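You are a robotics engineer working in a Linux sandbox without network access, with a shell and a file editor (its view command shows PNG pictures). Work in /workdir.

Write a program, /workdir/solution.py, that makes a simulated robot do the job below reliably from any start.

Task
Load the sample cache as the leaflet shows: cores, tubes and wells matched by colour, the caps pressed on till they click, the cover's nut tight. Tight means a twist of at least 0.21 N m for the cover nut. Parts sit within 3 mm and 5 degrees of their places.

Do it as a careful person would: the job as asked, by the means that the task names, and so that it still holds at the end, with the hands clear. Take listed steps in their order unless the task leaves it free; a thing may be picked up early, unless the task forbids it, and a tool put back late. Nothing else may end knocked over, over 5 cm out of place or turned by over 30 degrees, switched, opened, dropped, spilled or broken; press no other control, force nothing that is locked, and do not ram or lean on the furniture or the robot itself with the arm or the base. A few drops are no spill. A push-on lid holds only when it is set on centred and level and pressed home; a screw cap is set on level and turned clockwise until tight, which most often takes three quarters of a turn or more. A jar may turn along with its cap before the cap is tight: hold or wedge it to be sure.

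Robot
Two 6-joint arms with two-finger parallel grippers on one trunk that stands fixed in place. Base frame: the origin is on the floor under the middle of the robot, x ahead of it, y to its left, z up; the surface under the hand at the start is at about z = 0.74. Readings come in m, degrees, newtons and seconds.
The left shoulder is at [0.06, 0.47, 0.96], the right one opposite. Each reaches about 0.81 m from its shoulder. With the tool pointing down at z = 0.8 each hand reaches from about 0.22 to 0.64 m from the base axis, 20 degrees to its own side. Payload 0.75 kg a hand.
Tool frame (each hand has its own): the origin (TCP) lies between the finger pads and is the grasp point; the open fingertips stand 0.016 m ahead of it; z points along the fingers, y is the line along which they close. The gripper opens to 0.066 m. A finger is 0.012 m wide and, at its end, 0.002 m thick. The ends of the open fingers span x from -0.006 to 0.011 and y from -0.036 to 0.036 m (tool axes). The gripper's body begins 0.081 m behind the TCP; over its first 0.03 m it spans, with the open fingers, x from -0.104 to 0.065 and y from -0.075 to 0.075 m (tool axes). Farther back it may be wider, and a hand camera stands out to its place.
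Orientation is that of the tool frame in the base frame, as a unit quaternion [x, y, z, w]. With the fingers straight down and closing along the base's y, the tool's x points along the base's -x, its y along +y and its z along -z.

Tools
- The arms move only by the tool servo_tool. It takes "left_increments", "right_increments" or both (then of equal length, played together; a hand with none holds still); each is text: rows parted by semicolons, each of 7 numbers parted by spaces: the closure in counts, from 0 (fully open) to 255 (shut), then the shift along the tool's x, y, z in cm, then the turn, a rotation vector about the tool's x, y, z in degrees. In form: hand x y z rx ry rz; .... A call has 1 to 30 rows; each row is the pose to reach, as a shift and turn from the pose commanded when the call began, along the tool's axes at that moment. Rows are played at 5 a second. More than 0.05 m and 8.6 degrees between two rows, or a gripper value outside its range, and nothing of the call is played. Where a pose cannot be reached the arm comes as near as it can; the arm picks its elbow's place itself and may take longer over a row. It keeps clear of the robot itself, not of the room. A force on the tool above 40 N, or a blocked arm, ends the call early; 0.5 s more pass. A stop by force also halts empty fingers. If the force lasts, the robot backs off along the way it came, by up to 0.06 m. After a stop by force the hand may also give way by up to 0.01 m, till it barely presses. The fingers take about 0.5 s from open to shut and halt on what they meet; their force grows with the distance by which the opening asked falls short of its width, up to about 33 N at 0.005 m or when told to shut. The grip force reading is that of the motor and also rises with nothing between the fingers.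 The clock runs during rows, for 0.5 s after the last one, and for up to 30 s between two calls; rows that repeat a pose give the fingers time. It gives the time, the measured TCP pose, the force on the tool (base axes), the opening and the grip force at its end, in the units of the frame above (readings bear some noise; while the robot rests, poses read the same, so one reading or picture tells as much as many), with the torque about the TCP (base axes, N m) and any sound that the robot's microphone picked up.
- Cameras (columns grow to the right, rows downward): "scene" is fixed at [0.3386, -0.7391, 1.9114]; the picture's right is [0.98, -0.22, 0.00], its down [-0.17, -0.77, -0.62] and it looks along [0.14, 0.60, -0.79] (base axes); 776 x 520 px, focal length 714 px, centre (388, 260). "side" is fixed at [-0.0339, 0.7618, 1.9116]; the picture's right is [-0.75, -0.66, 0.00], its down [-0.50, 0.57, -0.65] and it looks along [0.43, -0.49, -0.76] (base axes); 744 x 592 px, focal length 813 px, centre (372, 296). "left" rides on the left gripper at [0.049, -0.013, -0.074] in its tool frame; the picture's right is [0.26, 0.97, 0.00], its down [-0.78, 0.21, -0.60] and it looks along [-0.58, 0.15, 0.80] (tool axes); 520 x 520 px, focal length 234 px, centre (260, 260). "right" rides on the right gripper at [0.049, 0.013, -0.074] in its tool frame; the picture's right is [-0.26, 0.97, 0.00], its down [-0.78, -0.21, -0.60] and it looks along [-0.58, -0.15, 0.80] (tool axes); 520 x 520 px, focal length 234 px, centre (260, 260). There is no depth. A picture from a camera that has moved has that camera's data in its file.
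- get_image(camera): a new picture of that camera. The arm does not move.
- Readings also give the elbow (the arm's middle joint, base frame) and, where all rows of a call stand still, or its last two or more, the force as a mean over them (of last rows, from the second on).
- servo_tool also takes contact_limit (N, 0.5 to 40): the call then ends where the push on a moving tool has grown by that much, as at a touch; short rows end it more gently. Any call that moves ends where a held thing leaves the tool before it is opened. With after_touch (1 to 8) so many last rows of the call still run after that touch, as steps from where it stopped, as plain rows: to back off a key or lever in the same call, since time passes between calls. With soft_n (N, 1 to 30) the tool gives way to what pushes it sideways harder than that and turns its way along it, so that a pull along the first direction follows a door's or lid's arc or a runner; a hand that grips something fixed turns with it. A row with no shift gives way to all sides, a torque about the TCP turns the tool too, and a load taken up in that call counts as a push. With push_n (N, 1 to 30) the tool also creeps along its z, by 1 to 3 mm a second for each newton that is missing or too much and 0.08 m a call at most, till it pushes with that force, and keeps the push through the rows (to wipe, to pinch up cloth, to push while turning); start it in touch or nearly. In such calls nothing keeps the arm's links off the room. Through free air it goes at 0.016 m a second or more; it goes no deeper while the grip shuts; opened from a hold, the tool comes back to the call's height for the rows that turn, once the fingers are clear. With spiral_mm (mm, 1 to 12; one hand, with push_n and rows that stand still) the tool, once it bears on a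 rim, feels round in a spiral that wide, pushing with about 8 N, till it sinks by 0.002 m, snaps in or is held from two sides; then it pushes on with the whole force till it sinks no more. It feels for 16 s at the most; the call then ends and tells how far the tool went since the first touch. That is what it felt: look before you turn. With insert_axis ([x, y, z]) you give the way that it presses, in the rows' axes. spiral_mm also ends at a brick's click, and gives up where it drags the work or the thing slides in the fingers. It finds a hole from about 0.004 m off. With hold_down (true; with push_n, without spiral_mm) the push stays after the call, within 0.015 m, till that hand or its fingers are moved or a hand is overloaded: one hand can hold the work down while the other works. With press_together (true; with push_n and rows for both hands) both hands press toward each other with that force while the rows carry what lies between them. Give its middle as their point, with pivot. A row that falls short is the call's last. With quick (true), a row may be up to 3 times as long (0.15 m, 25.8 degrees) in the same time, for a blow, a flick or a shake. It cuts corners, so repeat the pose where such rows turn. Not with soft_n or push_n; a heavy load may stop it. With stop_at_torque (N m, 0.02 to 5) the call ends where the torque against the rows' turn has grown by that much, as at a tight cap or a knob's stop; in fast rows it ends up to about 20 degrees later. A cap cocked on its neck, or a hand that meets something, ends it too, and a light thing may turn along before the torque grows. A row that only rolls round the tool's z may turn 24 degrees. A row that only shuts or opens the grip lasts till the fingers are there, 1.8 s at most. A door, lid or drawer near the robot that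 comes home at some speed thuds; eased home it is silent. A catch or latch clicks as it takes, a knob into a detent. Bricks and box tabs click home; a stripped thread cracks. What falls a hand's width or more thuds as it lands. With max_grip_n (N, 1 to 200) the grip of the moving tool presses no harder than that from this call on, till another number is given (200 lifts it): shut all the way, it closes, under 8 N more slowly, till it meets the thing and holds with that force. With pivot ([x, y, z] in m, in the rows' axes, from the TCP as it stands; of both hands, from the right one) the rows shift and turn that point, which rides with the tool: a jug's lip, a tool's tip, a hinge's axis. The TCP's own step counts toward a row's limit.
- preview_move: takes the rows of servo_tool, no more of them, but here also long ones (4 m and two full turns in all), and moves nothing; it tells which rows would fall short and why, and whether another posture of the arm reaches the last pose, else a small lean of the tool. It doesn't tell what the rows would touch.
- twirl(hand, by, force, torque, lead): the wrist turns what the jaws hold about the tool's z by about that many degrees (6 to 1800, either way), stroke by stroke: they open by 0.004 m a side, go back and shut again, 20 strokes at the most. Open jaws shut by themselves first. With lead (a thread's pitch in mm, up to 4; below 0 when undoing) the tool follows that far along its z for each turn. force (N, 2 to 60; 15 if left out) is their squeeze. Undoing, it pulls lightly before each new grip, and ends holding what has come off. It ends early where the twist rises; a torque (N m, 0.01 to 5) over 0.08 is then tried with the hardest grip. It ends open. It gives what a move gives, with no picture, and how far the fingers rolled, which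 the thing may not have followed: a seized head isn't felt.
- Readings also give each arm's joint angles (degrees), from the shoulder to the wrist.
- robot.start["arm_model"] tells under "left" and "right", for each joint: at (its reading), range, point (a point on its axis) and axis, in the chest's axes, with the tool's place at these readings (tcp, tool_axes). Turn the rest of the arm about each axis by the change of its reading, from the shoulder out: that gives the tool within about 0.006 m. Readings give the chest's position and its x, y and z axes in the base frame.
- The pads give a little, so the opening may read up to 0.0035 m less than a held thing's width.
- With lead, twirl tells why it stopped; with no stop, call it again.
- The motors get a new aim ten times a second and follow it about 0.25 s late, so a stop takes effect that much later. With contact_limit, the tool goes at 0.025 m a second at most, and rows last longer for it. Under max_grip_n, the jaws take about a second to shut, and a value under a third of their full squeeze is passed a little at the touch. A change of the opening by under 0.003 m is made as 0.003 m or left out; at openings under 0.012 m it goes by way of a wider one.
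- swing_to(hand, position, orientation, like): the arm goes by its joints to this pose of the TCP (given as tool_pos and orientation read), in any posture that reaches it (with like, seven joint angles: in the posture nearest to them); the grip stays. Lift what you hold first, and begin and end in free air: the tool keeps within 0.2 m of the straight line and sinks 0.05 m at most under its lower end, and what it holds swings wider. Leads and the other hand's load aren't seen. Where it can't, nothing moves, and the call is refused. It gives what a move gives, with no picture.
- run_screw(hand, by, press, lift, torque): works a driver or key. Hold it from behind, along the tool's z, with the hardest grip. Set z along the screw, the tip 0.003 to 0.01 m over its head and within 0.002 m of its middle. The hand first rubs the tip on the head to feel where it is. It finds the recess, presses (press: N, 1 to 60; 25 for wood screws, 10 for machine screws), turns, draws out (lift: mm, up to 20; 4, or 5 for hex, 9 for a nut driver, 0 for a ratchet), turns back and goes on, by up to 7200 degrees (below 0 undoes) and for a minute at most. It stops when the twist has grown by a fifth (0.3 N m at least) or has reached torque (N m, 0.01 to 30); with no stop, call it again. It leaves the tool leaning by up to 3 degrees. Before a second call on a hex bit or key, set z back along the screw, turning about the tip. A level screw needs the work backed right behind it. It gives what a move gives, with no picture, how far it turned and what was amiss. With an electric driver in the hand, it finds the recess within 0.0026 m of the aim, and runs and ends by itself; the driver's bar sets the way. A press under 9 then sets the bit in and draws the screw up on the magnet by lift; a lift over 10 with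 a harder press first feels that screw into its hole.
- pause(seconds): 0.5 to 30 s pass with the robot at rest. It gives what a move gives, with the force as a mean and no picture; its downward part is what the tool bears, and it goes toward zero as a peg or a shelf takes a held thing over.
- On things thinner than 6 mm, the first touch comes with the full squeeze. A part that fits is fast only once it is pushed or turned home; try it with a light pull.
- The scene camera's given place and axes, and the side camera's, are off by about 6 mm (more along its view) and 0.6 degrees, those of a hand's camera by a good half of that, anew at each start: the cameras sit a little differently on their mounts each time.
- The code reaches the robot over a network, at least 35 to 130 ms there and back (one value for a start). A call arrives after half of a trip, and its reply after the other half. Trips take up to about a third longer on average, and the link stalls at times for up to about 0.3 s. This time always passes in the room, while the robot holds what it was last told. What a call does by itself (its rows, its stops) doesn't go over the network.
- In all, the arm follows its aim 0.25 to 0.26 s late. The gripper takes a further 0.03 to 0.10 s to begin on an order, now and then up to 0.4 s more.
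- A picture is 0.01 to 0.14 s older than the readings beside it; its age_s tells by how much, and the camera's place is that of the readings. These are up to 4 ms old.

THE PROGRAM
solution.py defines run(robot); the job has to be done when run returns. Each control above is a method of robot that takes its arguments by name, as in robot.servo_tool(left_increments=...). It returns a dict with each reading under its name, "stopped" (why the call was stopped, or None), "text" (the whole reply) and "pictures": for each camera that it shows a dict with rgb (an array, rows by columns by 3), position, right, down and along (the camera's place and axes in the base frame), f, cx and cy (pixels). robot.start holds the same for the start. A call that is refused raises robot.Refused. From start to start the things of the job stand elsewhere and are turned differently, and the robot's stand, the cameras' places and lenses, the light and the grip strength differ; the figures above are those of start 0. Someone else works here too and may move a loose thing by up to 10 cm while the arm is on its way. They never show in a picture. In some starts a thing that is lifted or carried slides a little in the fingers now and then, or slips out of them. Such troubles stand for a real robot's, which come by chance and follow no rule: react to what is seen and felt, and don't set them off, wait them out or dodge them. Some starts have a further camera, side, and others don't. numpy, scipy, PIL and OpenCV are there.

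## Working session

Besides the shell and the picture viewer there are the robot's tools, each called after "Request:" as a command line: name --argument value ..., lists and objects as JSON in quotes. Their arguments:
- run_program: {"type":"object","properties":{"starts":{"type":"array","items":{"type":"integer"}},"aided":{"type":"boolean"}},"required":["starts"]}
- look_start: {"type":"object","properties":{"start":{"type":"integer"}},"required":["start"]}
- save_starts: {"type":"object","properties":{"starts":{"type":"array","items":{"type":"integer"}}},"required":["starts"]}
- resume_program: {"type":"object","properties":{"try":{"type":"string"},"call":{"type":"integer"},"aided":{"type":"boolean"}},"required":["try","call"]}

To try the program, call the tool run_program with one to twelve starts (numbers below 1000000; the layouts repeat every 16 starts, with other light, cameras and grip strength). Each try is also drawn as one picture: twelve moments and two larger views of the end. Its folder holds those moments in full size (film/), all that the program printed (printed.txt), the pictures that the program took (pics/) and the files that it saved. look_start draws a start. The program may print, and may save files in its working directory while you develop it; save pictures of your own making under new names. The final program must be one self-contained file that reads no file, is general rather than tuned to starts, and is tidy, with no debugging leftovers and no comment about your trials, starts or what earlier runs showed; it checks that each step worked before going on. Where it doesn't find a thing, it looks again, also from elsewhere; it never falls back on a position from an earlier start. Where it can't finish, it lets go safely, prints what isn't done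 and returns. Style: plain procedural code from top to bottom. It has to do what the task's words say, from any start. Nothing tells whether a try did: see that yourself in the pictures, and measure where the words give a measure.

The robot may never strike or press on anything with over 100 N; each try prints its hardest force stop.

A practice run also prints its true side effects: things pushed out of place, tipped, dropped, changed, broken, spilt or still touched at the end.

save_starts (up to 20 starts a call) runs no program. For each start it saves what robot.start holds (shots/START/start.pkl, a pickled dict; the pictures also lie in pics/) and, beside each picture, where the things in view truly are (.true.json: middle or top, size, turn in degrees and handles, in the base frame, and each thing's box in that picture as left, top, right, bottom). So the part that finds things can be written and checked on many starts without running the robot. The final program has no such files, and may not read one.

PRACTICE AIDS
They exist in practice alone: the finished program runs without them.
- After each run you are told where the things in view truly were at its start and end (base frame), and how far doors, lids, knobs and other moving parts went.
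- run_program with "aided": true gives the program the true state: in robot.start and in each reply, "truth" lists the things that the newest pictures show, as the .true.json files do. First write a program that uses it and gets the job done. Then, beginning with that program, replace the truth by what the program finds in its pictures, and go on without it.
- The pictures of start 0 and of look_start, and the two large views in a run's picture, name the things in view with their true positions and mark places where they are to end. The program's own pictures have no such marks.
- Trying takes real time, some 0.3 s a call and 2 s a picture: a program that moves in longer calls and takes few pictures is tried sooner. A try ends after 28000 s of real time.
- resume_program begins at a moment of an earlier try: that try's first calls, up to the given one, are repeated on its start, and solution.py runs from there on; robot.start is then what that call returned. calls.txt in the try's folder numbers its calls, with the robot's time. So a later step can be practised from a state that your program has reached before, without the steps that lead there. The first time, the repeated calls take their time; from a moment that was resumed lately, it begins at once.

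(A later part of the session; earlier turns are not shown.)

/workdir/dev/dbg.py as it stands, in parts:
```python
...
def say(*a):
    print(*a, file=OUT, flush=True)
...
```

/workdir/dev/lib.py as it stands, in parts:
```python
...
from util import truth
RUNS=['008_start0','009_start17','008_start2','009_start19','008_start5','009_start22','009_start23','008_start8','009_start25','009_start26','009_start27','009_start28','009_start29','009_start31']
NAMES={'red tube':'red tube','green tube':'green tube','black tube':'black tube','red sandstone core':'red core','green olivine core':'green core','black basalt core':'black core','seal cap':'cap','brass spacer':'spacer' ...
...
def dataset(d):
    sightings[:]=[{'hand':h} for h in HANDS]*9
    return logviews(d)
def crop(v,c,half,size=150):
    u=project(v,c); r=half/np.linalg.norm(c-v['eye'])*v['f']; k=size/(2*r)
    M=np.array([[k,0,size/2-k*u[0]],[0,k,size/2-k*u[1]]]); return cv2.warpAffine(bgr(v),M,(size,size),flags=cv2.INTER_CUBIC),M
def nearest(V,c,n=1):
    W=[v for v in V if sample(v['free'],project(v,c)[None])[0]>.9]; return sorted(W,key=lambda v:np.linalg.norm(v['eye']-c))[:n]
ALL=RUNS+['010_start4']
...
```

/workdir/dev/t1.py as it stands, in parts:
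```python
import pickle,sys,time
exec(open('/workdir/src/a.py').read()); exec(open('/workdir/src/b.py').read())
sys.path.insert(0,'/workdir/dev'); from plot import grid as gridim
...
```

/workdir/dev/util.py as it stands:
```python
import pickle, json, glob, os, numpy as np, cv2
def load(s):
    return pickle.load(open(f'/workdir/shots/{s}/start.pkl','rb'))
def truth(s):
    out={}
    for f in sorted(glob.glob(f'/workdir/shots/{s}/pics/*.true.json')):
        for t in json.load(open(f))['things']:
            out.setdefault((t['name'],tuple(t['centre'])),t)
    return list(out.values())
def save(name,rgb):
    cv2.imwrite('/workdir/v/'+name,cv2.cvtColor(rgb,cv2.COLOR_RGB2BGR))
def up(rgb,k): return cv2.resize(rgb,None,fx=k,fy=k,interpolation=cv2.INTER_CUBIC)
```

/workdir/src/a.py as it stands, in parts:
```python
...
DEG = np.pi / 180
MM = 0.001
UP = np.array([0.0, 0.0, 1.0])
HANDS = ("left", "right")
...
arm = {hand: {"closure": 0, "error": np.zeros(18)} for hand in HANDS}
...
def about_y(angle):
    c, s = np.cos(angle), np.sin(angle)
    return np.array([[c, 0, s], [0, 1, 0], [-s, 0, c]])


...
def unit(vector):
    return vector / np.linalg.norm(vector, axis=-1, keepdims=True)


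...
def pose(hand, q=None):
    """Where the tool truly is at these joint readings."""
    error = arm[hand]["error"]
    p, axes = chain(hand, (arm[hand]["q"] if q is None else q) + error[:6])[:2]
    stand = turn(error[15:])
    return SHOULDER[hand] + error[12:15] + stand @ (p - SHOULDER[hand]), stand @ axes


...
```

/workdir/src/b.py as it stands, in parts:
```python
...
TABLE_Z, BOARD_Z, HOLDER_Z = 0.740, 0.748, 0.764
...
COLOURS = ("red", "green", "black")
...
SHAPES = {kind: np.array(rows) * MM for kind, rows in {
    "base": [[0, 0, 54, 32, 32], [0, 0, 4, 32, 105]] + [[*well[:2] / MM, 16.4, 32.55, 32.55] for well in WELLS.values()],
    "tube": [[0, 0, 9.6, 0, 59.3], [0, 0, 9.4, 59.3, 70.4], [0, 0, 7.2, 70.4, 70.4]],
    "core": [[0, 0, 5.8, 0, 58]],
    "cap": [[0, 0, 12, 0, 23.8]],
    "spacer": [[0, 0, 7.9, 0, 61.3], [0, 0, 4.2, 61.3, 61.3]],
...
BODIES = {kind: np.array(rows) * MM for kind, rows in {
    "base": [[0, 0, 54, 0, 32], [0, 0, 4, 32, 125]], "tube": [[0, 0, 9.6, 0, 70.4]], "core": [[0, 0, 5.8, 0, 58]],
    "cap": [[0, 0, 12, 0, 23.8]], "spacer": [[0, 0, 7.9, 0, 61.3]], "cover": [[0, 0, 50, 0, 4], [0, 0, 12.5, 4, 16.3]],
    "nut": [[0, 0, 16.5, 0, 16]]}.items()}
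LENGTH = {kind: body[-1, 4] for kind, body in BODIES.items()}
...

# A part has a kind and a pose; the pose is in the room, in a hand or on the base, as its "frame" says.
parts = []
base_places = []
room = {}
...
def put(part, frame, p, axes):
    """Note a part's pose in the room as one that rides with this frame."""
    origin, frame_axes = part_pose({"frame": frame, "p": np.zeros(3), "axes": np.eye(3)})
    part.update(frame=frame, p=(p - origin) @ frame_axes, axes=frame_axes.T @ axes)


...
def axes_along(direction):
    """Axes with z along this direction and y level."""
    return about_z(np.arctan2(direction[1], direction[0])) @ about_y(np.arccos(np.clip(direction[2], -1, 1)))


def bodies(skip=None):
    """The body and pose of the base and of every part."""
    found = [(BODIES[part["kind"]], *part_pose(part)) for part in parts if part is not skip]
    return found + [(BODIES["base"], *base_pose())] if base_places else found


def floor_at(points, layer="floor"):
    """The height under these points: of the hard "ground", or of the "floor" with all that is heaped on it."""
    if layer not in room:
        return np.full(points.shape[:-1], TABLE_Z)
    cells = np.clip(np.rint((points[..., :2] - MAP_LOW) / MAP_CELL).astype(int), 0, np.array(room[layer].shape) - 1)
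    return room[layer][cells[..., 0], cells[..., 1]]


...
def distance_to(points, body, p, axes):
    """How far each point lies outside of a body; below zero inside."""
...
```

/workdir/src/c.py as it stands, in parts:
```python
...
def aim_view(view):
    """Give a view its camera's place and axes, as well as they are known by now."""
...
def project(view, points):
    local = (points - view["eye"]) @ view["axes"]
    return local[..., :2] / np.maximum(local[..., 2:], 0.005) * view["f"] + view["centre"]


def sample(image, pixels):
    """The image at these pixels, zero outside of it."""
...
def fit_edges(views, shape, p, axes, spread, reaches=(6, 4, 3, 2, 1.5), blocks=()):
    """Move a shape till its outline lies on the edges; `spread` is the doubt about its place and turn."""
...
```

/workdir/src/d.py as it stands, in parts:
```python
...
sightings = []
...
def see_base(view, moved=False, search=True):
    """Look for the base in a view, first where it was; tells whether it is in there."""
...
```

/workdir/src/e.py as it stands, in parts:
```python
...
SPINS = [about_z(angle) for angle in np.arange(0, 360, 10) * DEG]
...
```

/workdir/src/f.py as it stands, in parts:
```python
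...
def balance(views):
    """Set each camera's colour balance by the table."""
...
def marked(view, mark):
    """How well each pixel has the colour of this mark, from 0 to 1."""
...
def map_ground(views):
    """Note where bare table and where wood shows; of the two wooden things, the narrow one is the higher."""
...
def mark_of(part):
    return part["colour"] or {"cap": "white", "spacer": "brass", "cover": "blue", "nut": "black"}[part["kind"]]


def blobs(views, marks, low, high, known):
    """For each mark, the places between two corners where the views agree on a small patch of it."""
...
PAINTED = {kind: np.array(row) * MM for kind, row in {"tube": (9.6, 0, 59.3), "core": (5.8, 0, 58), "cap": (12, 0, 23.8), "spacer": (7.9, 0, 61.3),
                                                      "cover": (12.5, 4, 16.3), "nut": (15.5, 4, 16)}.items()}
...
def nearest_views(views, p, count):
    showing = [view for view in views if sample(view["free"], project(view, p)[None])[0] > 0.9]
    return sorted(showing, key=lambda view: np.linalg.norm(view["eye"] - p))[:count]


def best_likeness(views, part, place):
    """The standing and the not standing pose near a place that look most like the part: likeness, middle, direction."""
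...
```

View /workdir/v/a.png

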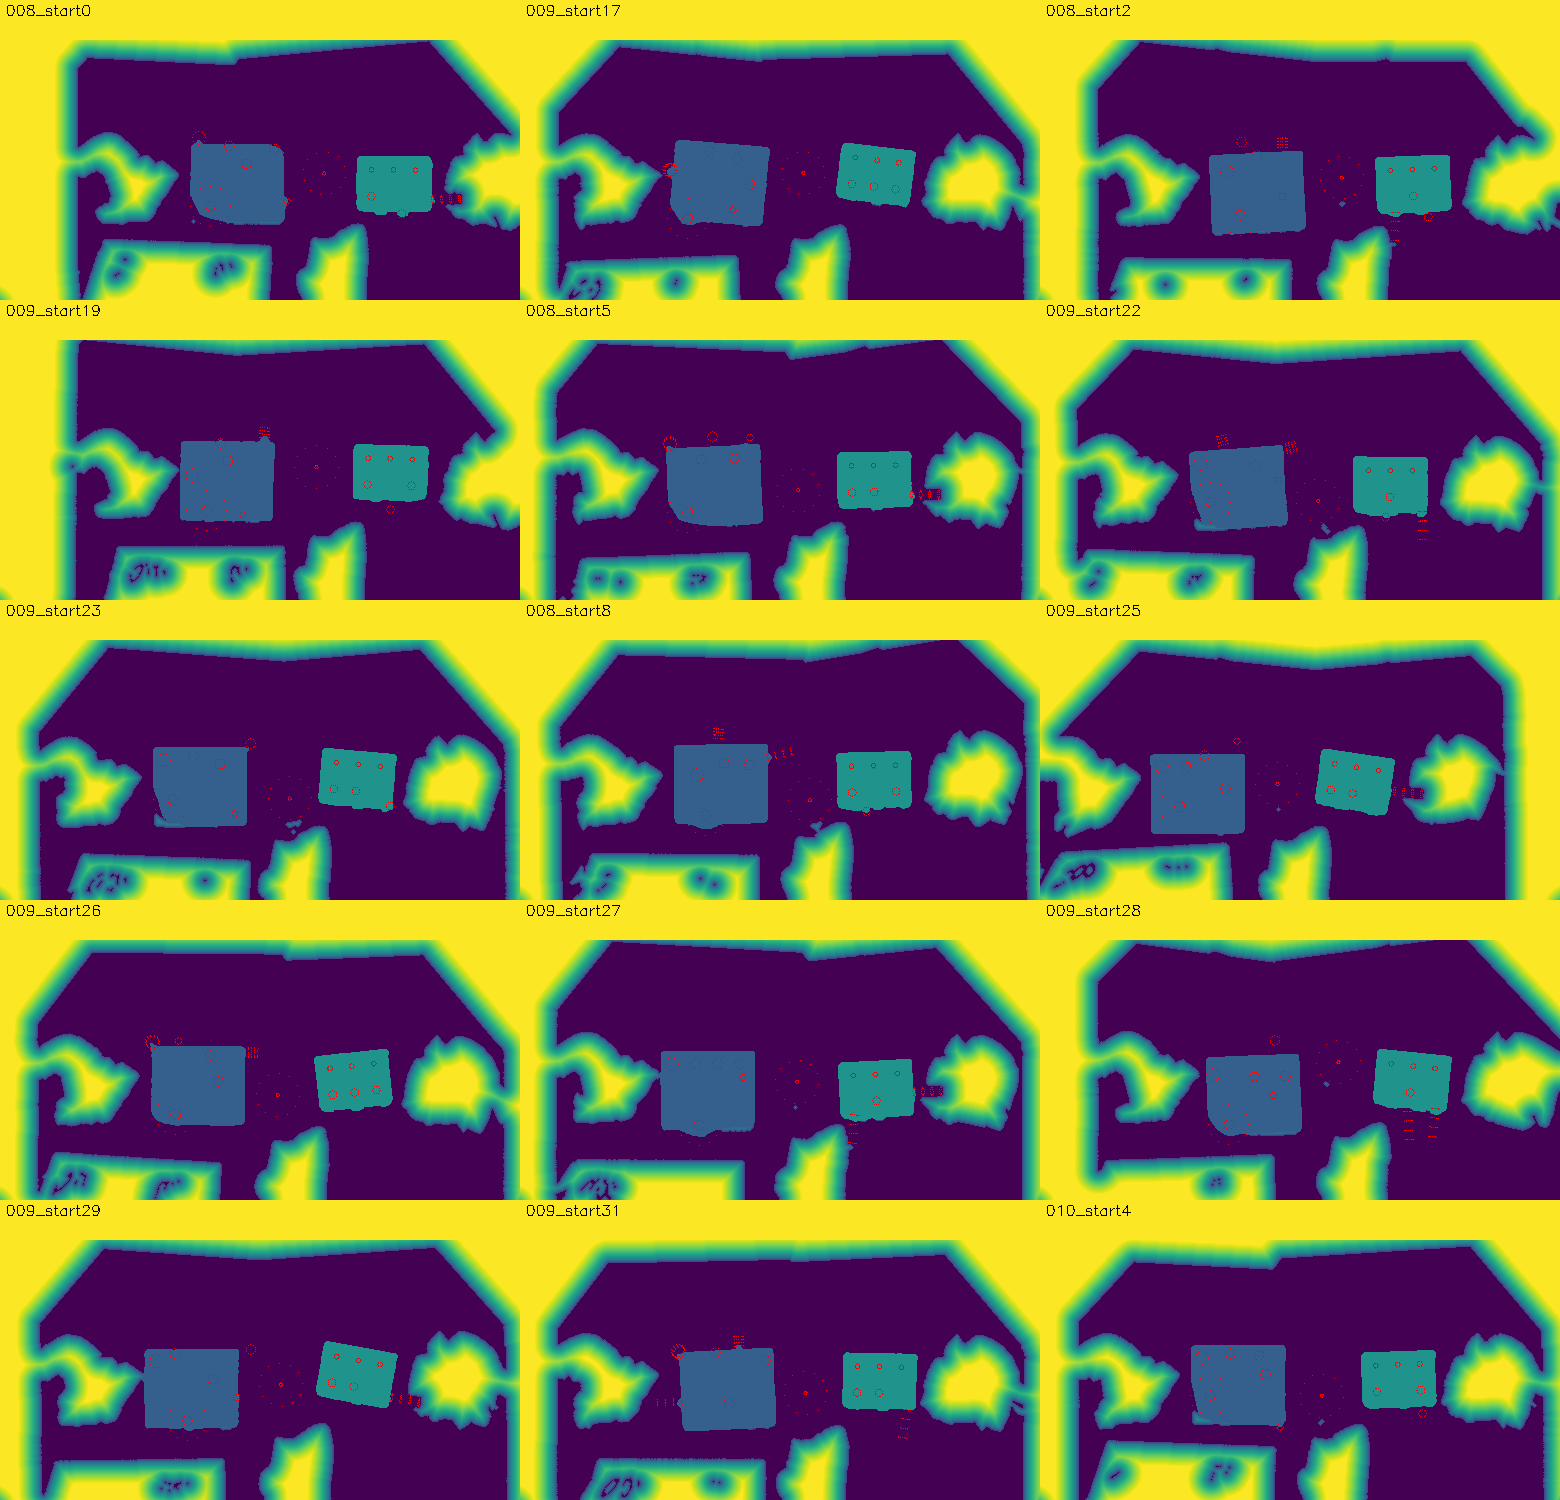

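```bash
cd /workdir; cat >> src/f.py <<'EOF'


def blocks_for(part):
    """What can hide a part; the cover's disc is clear."""
    return [(body[-1:] if body is BODIES["cover"] else body, p, axes) for body, p, axes in bodies(part)]


def right_way_round(views, part, p, axes):
    """From -1 to 1: whether a tube's pale neck, or a cap's dark mouth, is at the end where this pose has it."""
    total, seen = 0, 0.3
    for view in views if part["kind"] in ("tube", "cap") else ():
        sight = unit(view["eye"] - p) @ axes
        if part["kind"] == "tube":
            side = unit(np.cross(UP, sight))
            ends = np.array([[z * UP + s * side for z in zs for s in (-0.004, 0.004)] for zs in ((0.003, 0.007), (0.063, 0.067))])
            weights = np.full(2, min(np.hypot(*sight[:2]), 0.7) ** 2)
            values = sample(marked(view, mark_of(part)), project(view, p + ends @ axes.T)).mean(1)
        else:
            ends = np.array([[z * UP + 0.004 * spin[:, 0] for spin in SPINS[::6]] for z in (0, LENGTH["cap"])])
            weights = np.clip(np.array([-1, 1]) * sight[2] - 0.2, 0, 0.5)
            values = 1 - sample(marked(view, "white"), project(view, p + ends @ axes.T)).mean(1)
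        points = p + ends @ axes.T
        weights *= (sample(view["free"], project(view, points)) * (points[..., 2] > floor_at(points, "ground"))).min(1)
        total, seen = total + weights @ ((2 * values - 1) * [1, -1]), seen + weights.sum()
    return total / seen


def fit_part(views, part, p, axes, shift, reaches=(5, 3, 2, 1.5, 1.5)):
    """Fit a loose part's outline; one that stands is taken to stand nearly plumb on the ground."""
    stands = axes[2, 2] > np.cos(4 * DEG) and LENGTH[part["kind"]] > 0.02
    tilt = 0.7 * DEG if stands else 7 * DEG
    spread = np.diag([shift, shift, 0.002, tilt, tilt, tilt])
    spread[:3, 3:] = np.cross(axes[:, 2] * LENGTH[part["kind"]] / 2, np.eye(3) * tilt).T
    fit = fit_edges(views, SHAPES[part["kind"]], p, axes, spread, reaches, blocks_for(part))
    fit["score"] = fit["support"] * fit["count"] / (fit["count"] + 10) + 0.2 * right_way_round(views, part, fit["p"], fit["axes"]) + 0.04 * stands
    return fit


def settle(views, part, middle, directions):
    """The best fit of a part whose coloured stretch is about here, along one of these directions."""
    views, (_, bottom, top) = nearest_views(views, middle, 4), PAINTED[part["kind"]]
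    fits = [fit_part(views, part, middle - direction * (bottom + top) / 2, axes_along(direction), 0.003) for direction in directions]
    return max(fits, key=lambda fit: fit["score"])


def ways_to_lie(kind, direction):
    if kind == "cap":
        return [UP, -UP] + [spin[:, 0] for spin in SPINS[::2]]
    if kind in ("cover", "nut"):
        return [UP] + [spin @ about_y(20 * DEG)[:, 2] for spin in SPINS[::6]]
    direction = direction * np.sign(direction[2])
    return [direction, -direction] if kind == "tube" else [direction]


def find_parts(views, wanted, low=(0.2, -0.48), high=(0.73, 0.56)):
    """Look for the wanted parts between two corners; each that is found gets its pose."""
    for part in wanted:
        part["frame"] = None
    places = blobs(views, sorted({mark_of(part) for part in wanted}), [*low, TABLE_Z + 0.006], [*high, TABLE_Z + 0.09], bodies())
    finds = []
    for part in {(part["kind"], part["colour"]): part for part in wanted}.values():
        for place in places[mark_of(part)]:
            poses = best_likeness(views, part, place)
            if poses:
                finds.append((*(poses[0] if poses[0][0] > poses[1][0] - 0.06 else poses[1]), part))
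    for score, middle, direction, sort in sorted(finds, key=lambda find: -find[0]):
        part = next((part for part in wanted if part["frame"] is None and (part["kind"], part["colour"]) == (sort["kind"], sort["colour"])), None)
        taken = any(distance_to(middle, *solid) < 3 * MM for solid in bodies())
        if DEBUG and score > 0.25: say('     cand', sort['kind'], sort['colour'], round(score, 2), middle * 1000, direction, 'taken' if taken else '', 'used' if part and not taken else '')
        if part and score > 0.3 and not taken:
            fit = settle(views, part, middle, ways_to_lie(part["kind"], direction))
            part['dbg'] = (round(score, 2), round(fit['support'], 2), round(fit['score'], 2))
            if fit["support"] > 0.4:
                put(part, "room", fit["p"], fit["axes"])
EOF
python3 - <<'EOF'
s=open('/workdir/src/b.py').read()
s=s.replace('''for part in parts if part is not skip]''','''for part in parts if part["frame"] and part is not skip]''')
s=s.replace('''# A part has a kind and a pose; the pose is in the room, in a hand or on the base, as its "frame" says.
parts = []''','''# A part's pose is in the "room", in a hand or on the "base", as its frame says; with no frame its place is not known.
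parts = [{"kind": kind, "colour": colour, "frame": None} for kind, colours in (
    ("tube", COLOURS), ("core", COLOURS), ("cap", [None] * 3), ("spacer", [None]), ("cover", [None]), ("nut", [None])) for colour in colours]''')
open('/workdir/src/b.py','w').write(s)
EOF
cat >> dev/lib.py <<'EOF'
DEBUG=False; say=print
def recal(V):
    sightings[:]=[]; base_places[:]=[]
    for h in HANDS: arm[h]['error']=np.zeros(18)
    for v in V: see_base(aim_view(v))
    for v in V: aim_view(v)
EOF
cat > dev/t25.py <<'EOF'
exec(open('/workdir/dev/lib.py').read())
POSES,_=pickle.load(open('dev/poses.pkl','rb'))
mode=sys.argv[1]; DEBUG='v' in mode
for d in (sys.argv[2:] or ALL):
    room.clear(); V=dataset(d)[:16]; base_places[:]=base_places[:1]; b0=base_places[0]
    for p in parts: p['frame']=None
    if 'r' in mode: recal(V)
    off=np.r_[(base_places[0]-b0)[:2],0]
    balance(V); t0=time.time(); map_ground(V); find_parts(V,parts); s=''; E=[]
    for p in parts:
        if not p['frame']: s+=' MISSING %s %s'%(p['kind'],p['colour']); continue
        c=p['p']+p['axes'][:,2]*LENGTH[p['kind']]/2-off
        t=min([t for t in POSES[d] if (t['kind'],t['colour'])==(p['kind'],p['colour'])],key=lambda t:np.linalg.norm(t['c']-c))
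        dot=t['axes'][:,2]@p['axes'][:,2]; ang=np.degrees(np.arccos(np.clip(abs(dot) if p['kind']=='spacer' else dot,-1,1))); e=np.linalg.norm(c-t['c'])*1000; E.append(e)
        if e>5 or ang>6 or p['dbg'][0]<.45 or DEBUG: s+='\n   %s %s t%d e %s ang %.0f %s %s'%(p['kind'],p['colour'],t['tilt'],(c-t['c'])*1000,ang,p['axes'][:,2],p['dbg'])
    print(d,'%.0fs'%(time.time()-t0),'err %.1f %.1f'%(np.mean(E),max(E)),s,flush=True)
EOF
time python3 dev/t25.py v 008_start2
```

```text
     cand spacer None 0.79 [590.16 -44.72 774.22] [0. 0. 1.]  used
     cand spacer None 0.79 [589.43 -44.98 775.82] [0. 0. 1.] taken 
     cand cap None 0.76 [ 455.44 -148.86  756.49] [-0.51  0.18  0.84]  used
     cand core black 0.75 [522.59 279.02 771.39] [0. 0. 1.]  used
     cand tube green 0.74 [658.65 236.   751.62] [-1.    0.02  0.05]  used
     cand tube green 0.73 [657.32 236.73 750.75] [ 1.   -0.07  0.02] taken 
     cand cap None 0.73 [ 489.09 -107.72  758.08] [0. 0. 1.]  used
     cand cover None 0.72 [ 636.84 -150.31  757.6 ] [0. 0. 1.]  used
     cand core green 0.72 [520.2  334.99 775.78] [0. 0. 1.]  used
     cand core red 0.7 [524.37 224.17 770.74] [0. 0. 1.]  used
     cand cap None 0.69 [456.52 -41.79 763.37] [ 0.47  0.13 -0.87]  used
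     cand cap None 0.65 [447.74 -42.65 774.6 ] [-0.47  0.26  0.85] taken 
     cand nut None 0.65 [502.28  96.1  776.  ] [0. 0. 1.]  used
     cand nut None 0.61 [ 529.58 -183.14  755.16] [0. 0. 1.]  used
     cand core red 0.55 [588.98 281.76 769.  ] [0. 0. 1.]  
     cand tube red 0.55 [609.27 298.58 758.38] [-0.72 -0.63  0.28]  used
     cand nut None 0.55 [521.99 279.05 784.98] [-0.65  0.22  0.73] taken 
     cand cover None 0.53 [468.41 465.35 761.84] [ 0.37 -0.88  0.28]  
     cand nut None 0.51 [631.78 318.3  779.36] [ 0.31 -0.95 -0.04]  
     cand core green 0.51 [654.44 234.07 752.53] [-0.98  0.07 -0.16] taken 
     cand cover None 0.51 [509.92 556.66 800.8 ] [ 0.77  0.64 -0.01]  
     cand core green 0.51 [659.55 238.11 749.83] [-1.   -0.04 -0.05] taken 
     cand tube black 0.5 [488.27  86.5  801.92] [ 0.3   0.55 -0.78]  used
     cand cover None 0.5 [508.16 559.52 799.6 ] [-0.23 -0.19  0.95]  
     cand core red 0.49 [528.49 538.7  799.07] [ 0.52  0.67 -0.53]  
     cand core black 0.48 [638.91 319.63 783.94] [0. 0. 1.]  
     cand core black 0.47 [490.74  89.16 802.02] [ 0.61  0.38 -0.69]  
     cand tube black 0.47 [518.11 280.41 774.71] [0. 0. 1.] taken 
     cand tube green 0.47 [516.57 335.87 776.37] [0. 0. 1.] taken 
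     cand tube red 0.46 [521.66 227.45 769.65] [0. 0. 1.] taken 
     cand cover None 0.46 [ 630.71 -447.34  756.14] [-0.05  1.   -0.06]  
     cand spacer None 0.44 [575.4  -41.95 795.06] [-0.97  0.16  0.2 ]  
     cand tube black 0.43 [613.44 300.95 800.04] [-0.68 -0.56  0.47]  used
     cand cap None 0.43 [ 646.48 -174.49  756.23] [-0.4  -0.27 -0.87]  
     cand tube black 0.43 [639.63 317.96 781.1 ] [0. 0. 1.]  used
     cand cover None 0.42 [540.97 424.35 753.9 ] [-0.83  0.41  0.38]  
     cand nut None 0.41 [608.   304.92 804.45] [-0.56 -0.3   0.77]  
     cand cover None 0.41 [ 539.17 -260.95  750.11] [0. 0. 1.]  
     cand core black 0.4 [590.86 281.98 815.01] [ 0.57  0.29 -0.77]  
     cand cap None 0.39 [ 745.45 -426.48  754.41] [ 0.34 -0.92 -0.22]  
     cand cover None 0.39 [ 601.06 -295.81  773.62] [-0.64 -0.51  0.58]  
     cand core black 0.38 [ 512.06 -184.82  768.69] [ 0.52  0.2  -0.83]  
     cand cap None 0.38 [ 731.04 -100.03  762.09] [-0.91 -0.29  0.3 ]  
     cand core black 0.37 [448.28 508.5  769.09] [-0.37 -0.44  0.82]  
     cand spacer None 0.36 [615.63 -50.26 754.54] [ 0.97 -0.2   0.17]  
     cand nut None 0.36 [ 362.78 -460.31  805.28] [-0.46  0.55  0.7 ]  
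     cand nut None 0.34 [450.25 520.92 749.29] [0. 0. 1.]  
     cand tube red 0.34 [528.48 541.68 799.95] [-0.58 -0.49  0.65]  used
     cand cap None 0.33 [748.32 -31.67 755.74] [0. 0. 1.]  
     cand tube green 0.33 [636.   219.95 767.79] [ 0.2   0.75 -0.64]  
     cand tube black 0.32 [ 518.07 -180.79  759.9 ] [ 0.66 -0.67 -0.34] taken 
     cand core red 0.31 [513.69 486.26 815.3 ] [-0.57 -0.36  0.74]  
     cand tube black 0.31 [441.27 508.97 773.6 ] [ 0.3   0.39 -0.87]  
     cand core red 0.3 [528.25 521.22 798.13] [ 0.14 -0.98 -0.12]  
     cand tube black 0.29 [ 345.33 -444.22  815.01] [-0.14  0.67  0.73]  
     cand core red 0.26 [663.07 113.66 807.94] [ 0.7   0.38 -0.61]  
008_start2 10s err 25.1 270.7 
   tube red t0 e [-56.68 264.48  11.54] ang 127 [ 0.65  0.47 -0.61] (np.float64(0.34), np.float32(0.45), np.float64(0.49))
   tube green t90 e [-10.61   0.07  -0.1 ] ang 179 [-1.    0.01  0.02] (np.float64(0.74), np.float32(0.88), np.float64(0.99))
   tube black t0 e [-0.13  0.43  1.87] ang 179 [-0.02 -0.   -1.  ] (np.float64(0.43), np.float32(0.67), np.float64(0.65))
   core red t0 e [-0.12  0.46 -0.69] ang 0 [ 0. -0.  1.] (np.float64(0.7), np.float32(0.92), np.float64(0.91))
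   core green t0 e [-0.21  0.6  -0.38] ang 0 [ 0. -0.  1.] (np.float64(0.72), np.float32(0.89), np.float64(0.88))
   core black t0 e [-0.04  0.54 -1.25] ang 0 [ 0. -0.  1.] (np.float64(0.75), np.float32(0.85), np.float64(0.84))
   cap None t0 e [-0.13 -0.29 -0.77] ang 0 [-0.  0.  1.] (np.float64(0.76), np.float32(0.76), np.float64(0.91))
   cap None t0 e [ 0.28 -0.19 -1.63] ang 0 [-0.  0.  1.] (np.float64(0.73), np.float32(0.78), np.float64(0.95))
   cap None t89 e [-0.55  1.47 10.63] ang 91 [-0.03  0.99 -0.14] (np.float64(0.69), np.float32(0.65), np.float64(0.58))
   spacer None t0 e [0.24 0.33 0.51] ang 0 [-0.  0.  1.] (np.float64(0.79), np.float32(0.96), np.float64(0.97))
   cover None t0 e [-0.01 -0.6   0.4 ] ang 0 [-0.  0.  1.] (np.float64(0.72), np.float32(0.92), np.float64(0.9))
   nut None t0 e [ 0.09 -0.01  0.24] ang 1 [-0.01 -0.01  1.  ] (np.float64(0.61), np.float32(0.74), np.float64(0.72))
real	0m10.469s
user	0m10.374s
sys	0m0.638s
```

```bash
cd /workdir; cat > dev/t26.py <<'EOF'
exec(open('/workdir/dev/lib.py').read())
POSES,_=pickle.load(open('dev/poses.pkl','rb'))
MARKS['grey']=((-0.1,0.12),(-0.25,0.14),(4.4,9))
ims=[]
for d in ALL:
    T=[t for t in POSES[d] if t['tilt']>45 and t['kind']==sys.argv[1]]
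    if not T: continue
    V=dataset(d)[:16]; balance(V)
    for t in T:
        for v in nearest(V,t['c'],3):
            im,M=crop(v,t['c'],.045 if t['kind']=='tube' else .025,160); ims.append(im)
            if t['kind']=='tube': ims.append(cv2.warpAffine((np.dstack([marked(v,'grey'),marked(v,'grey'),marked(v,t['colour'])])*255).astype(np.uint8),M,(160,160)))
gridim(ims,12)
EOF
python3 dev/t26.py tube; cp v/a.png v/b.png; python3 dev/t26.py cap
```

```text
(no output)
```

View /workdir/v/b.png

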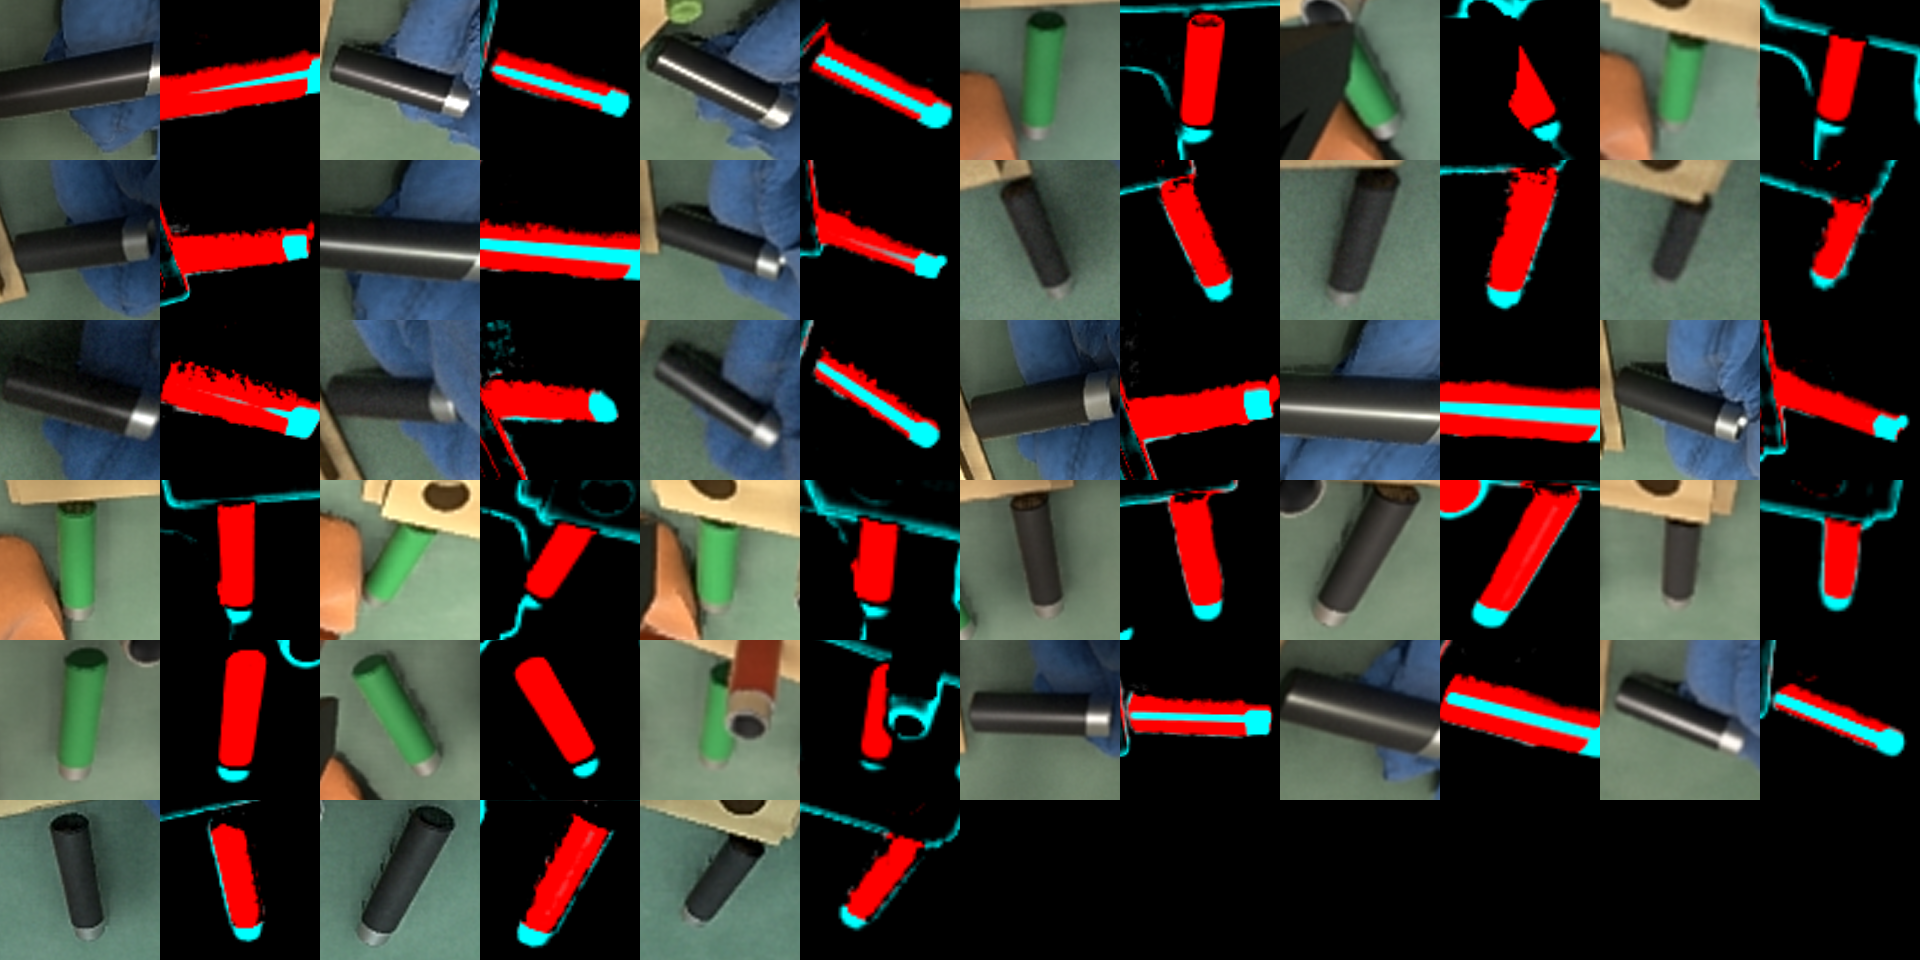

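View /workdir/v/a.png

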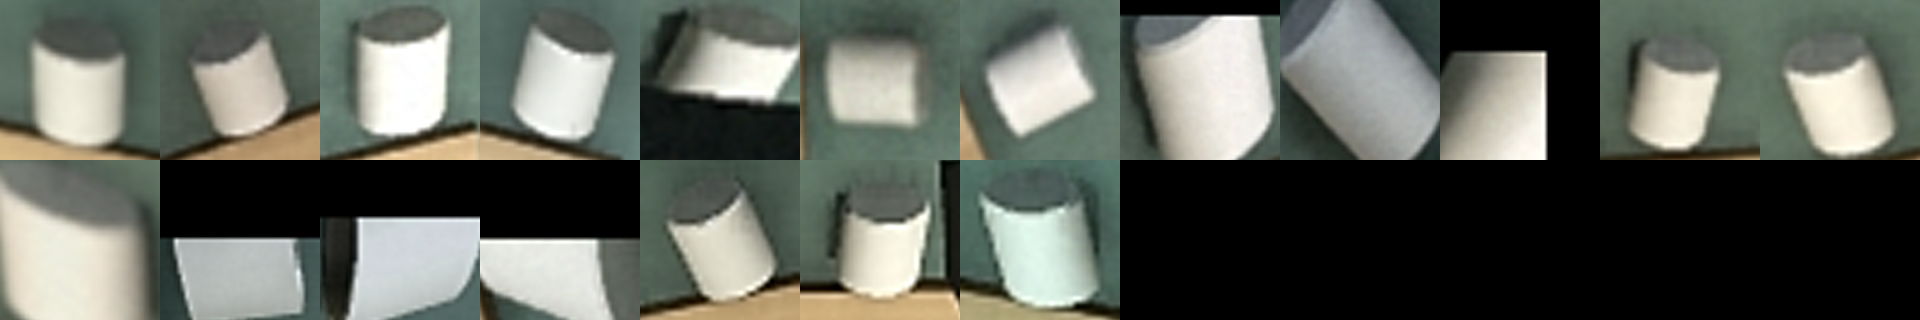

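```bash
cd /workdir; cat > dev/t27.py <<'EOF'
exec(open('/workdir/dev/lib.py').read())
POSES,_=pickle.load(open('dev/poses.pkl','rb'))
ims=[]
for d in ['009_start22','009_start26','009_start31','008_start2','008_start8','009_start19']:
    T=[t for t in POSES[d] if t['tilt']>45 and t['kind']=='cap']
    V=dataset(d)
    for t in T:
        W=nearest(V,t['c'],30); k=lambda v:unit(v['eye']-t['c'])@t['axes'][:,2]; W=sorted(W,key=k)
        for v in W[:4]+W[-4:]:
            im,M=crop(v,t['c'],.022,200); cv2.putText(im,'%s %.2f'%(d[-2:],k(v)),(3,14),0,.5,(0,255,255)); ims.append(im)
gridim(ims,8)
EOF
python3 dev/t27.py
```

```text
(no output)
```

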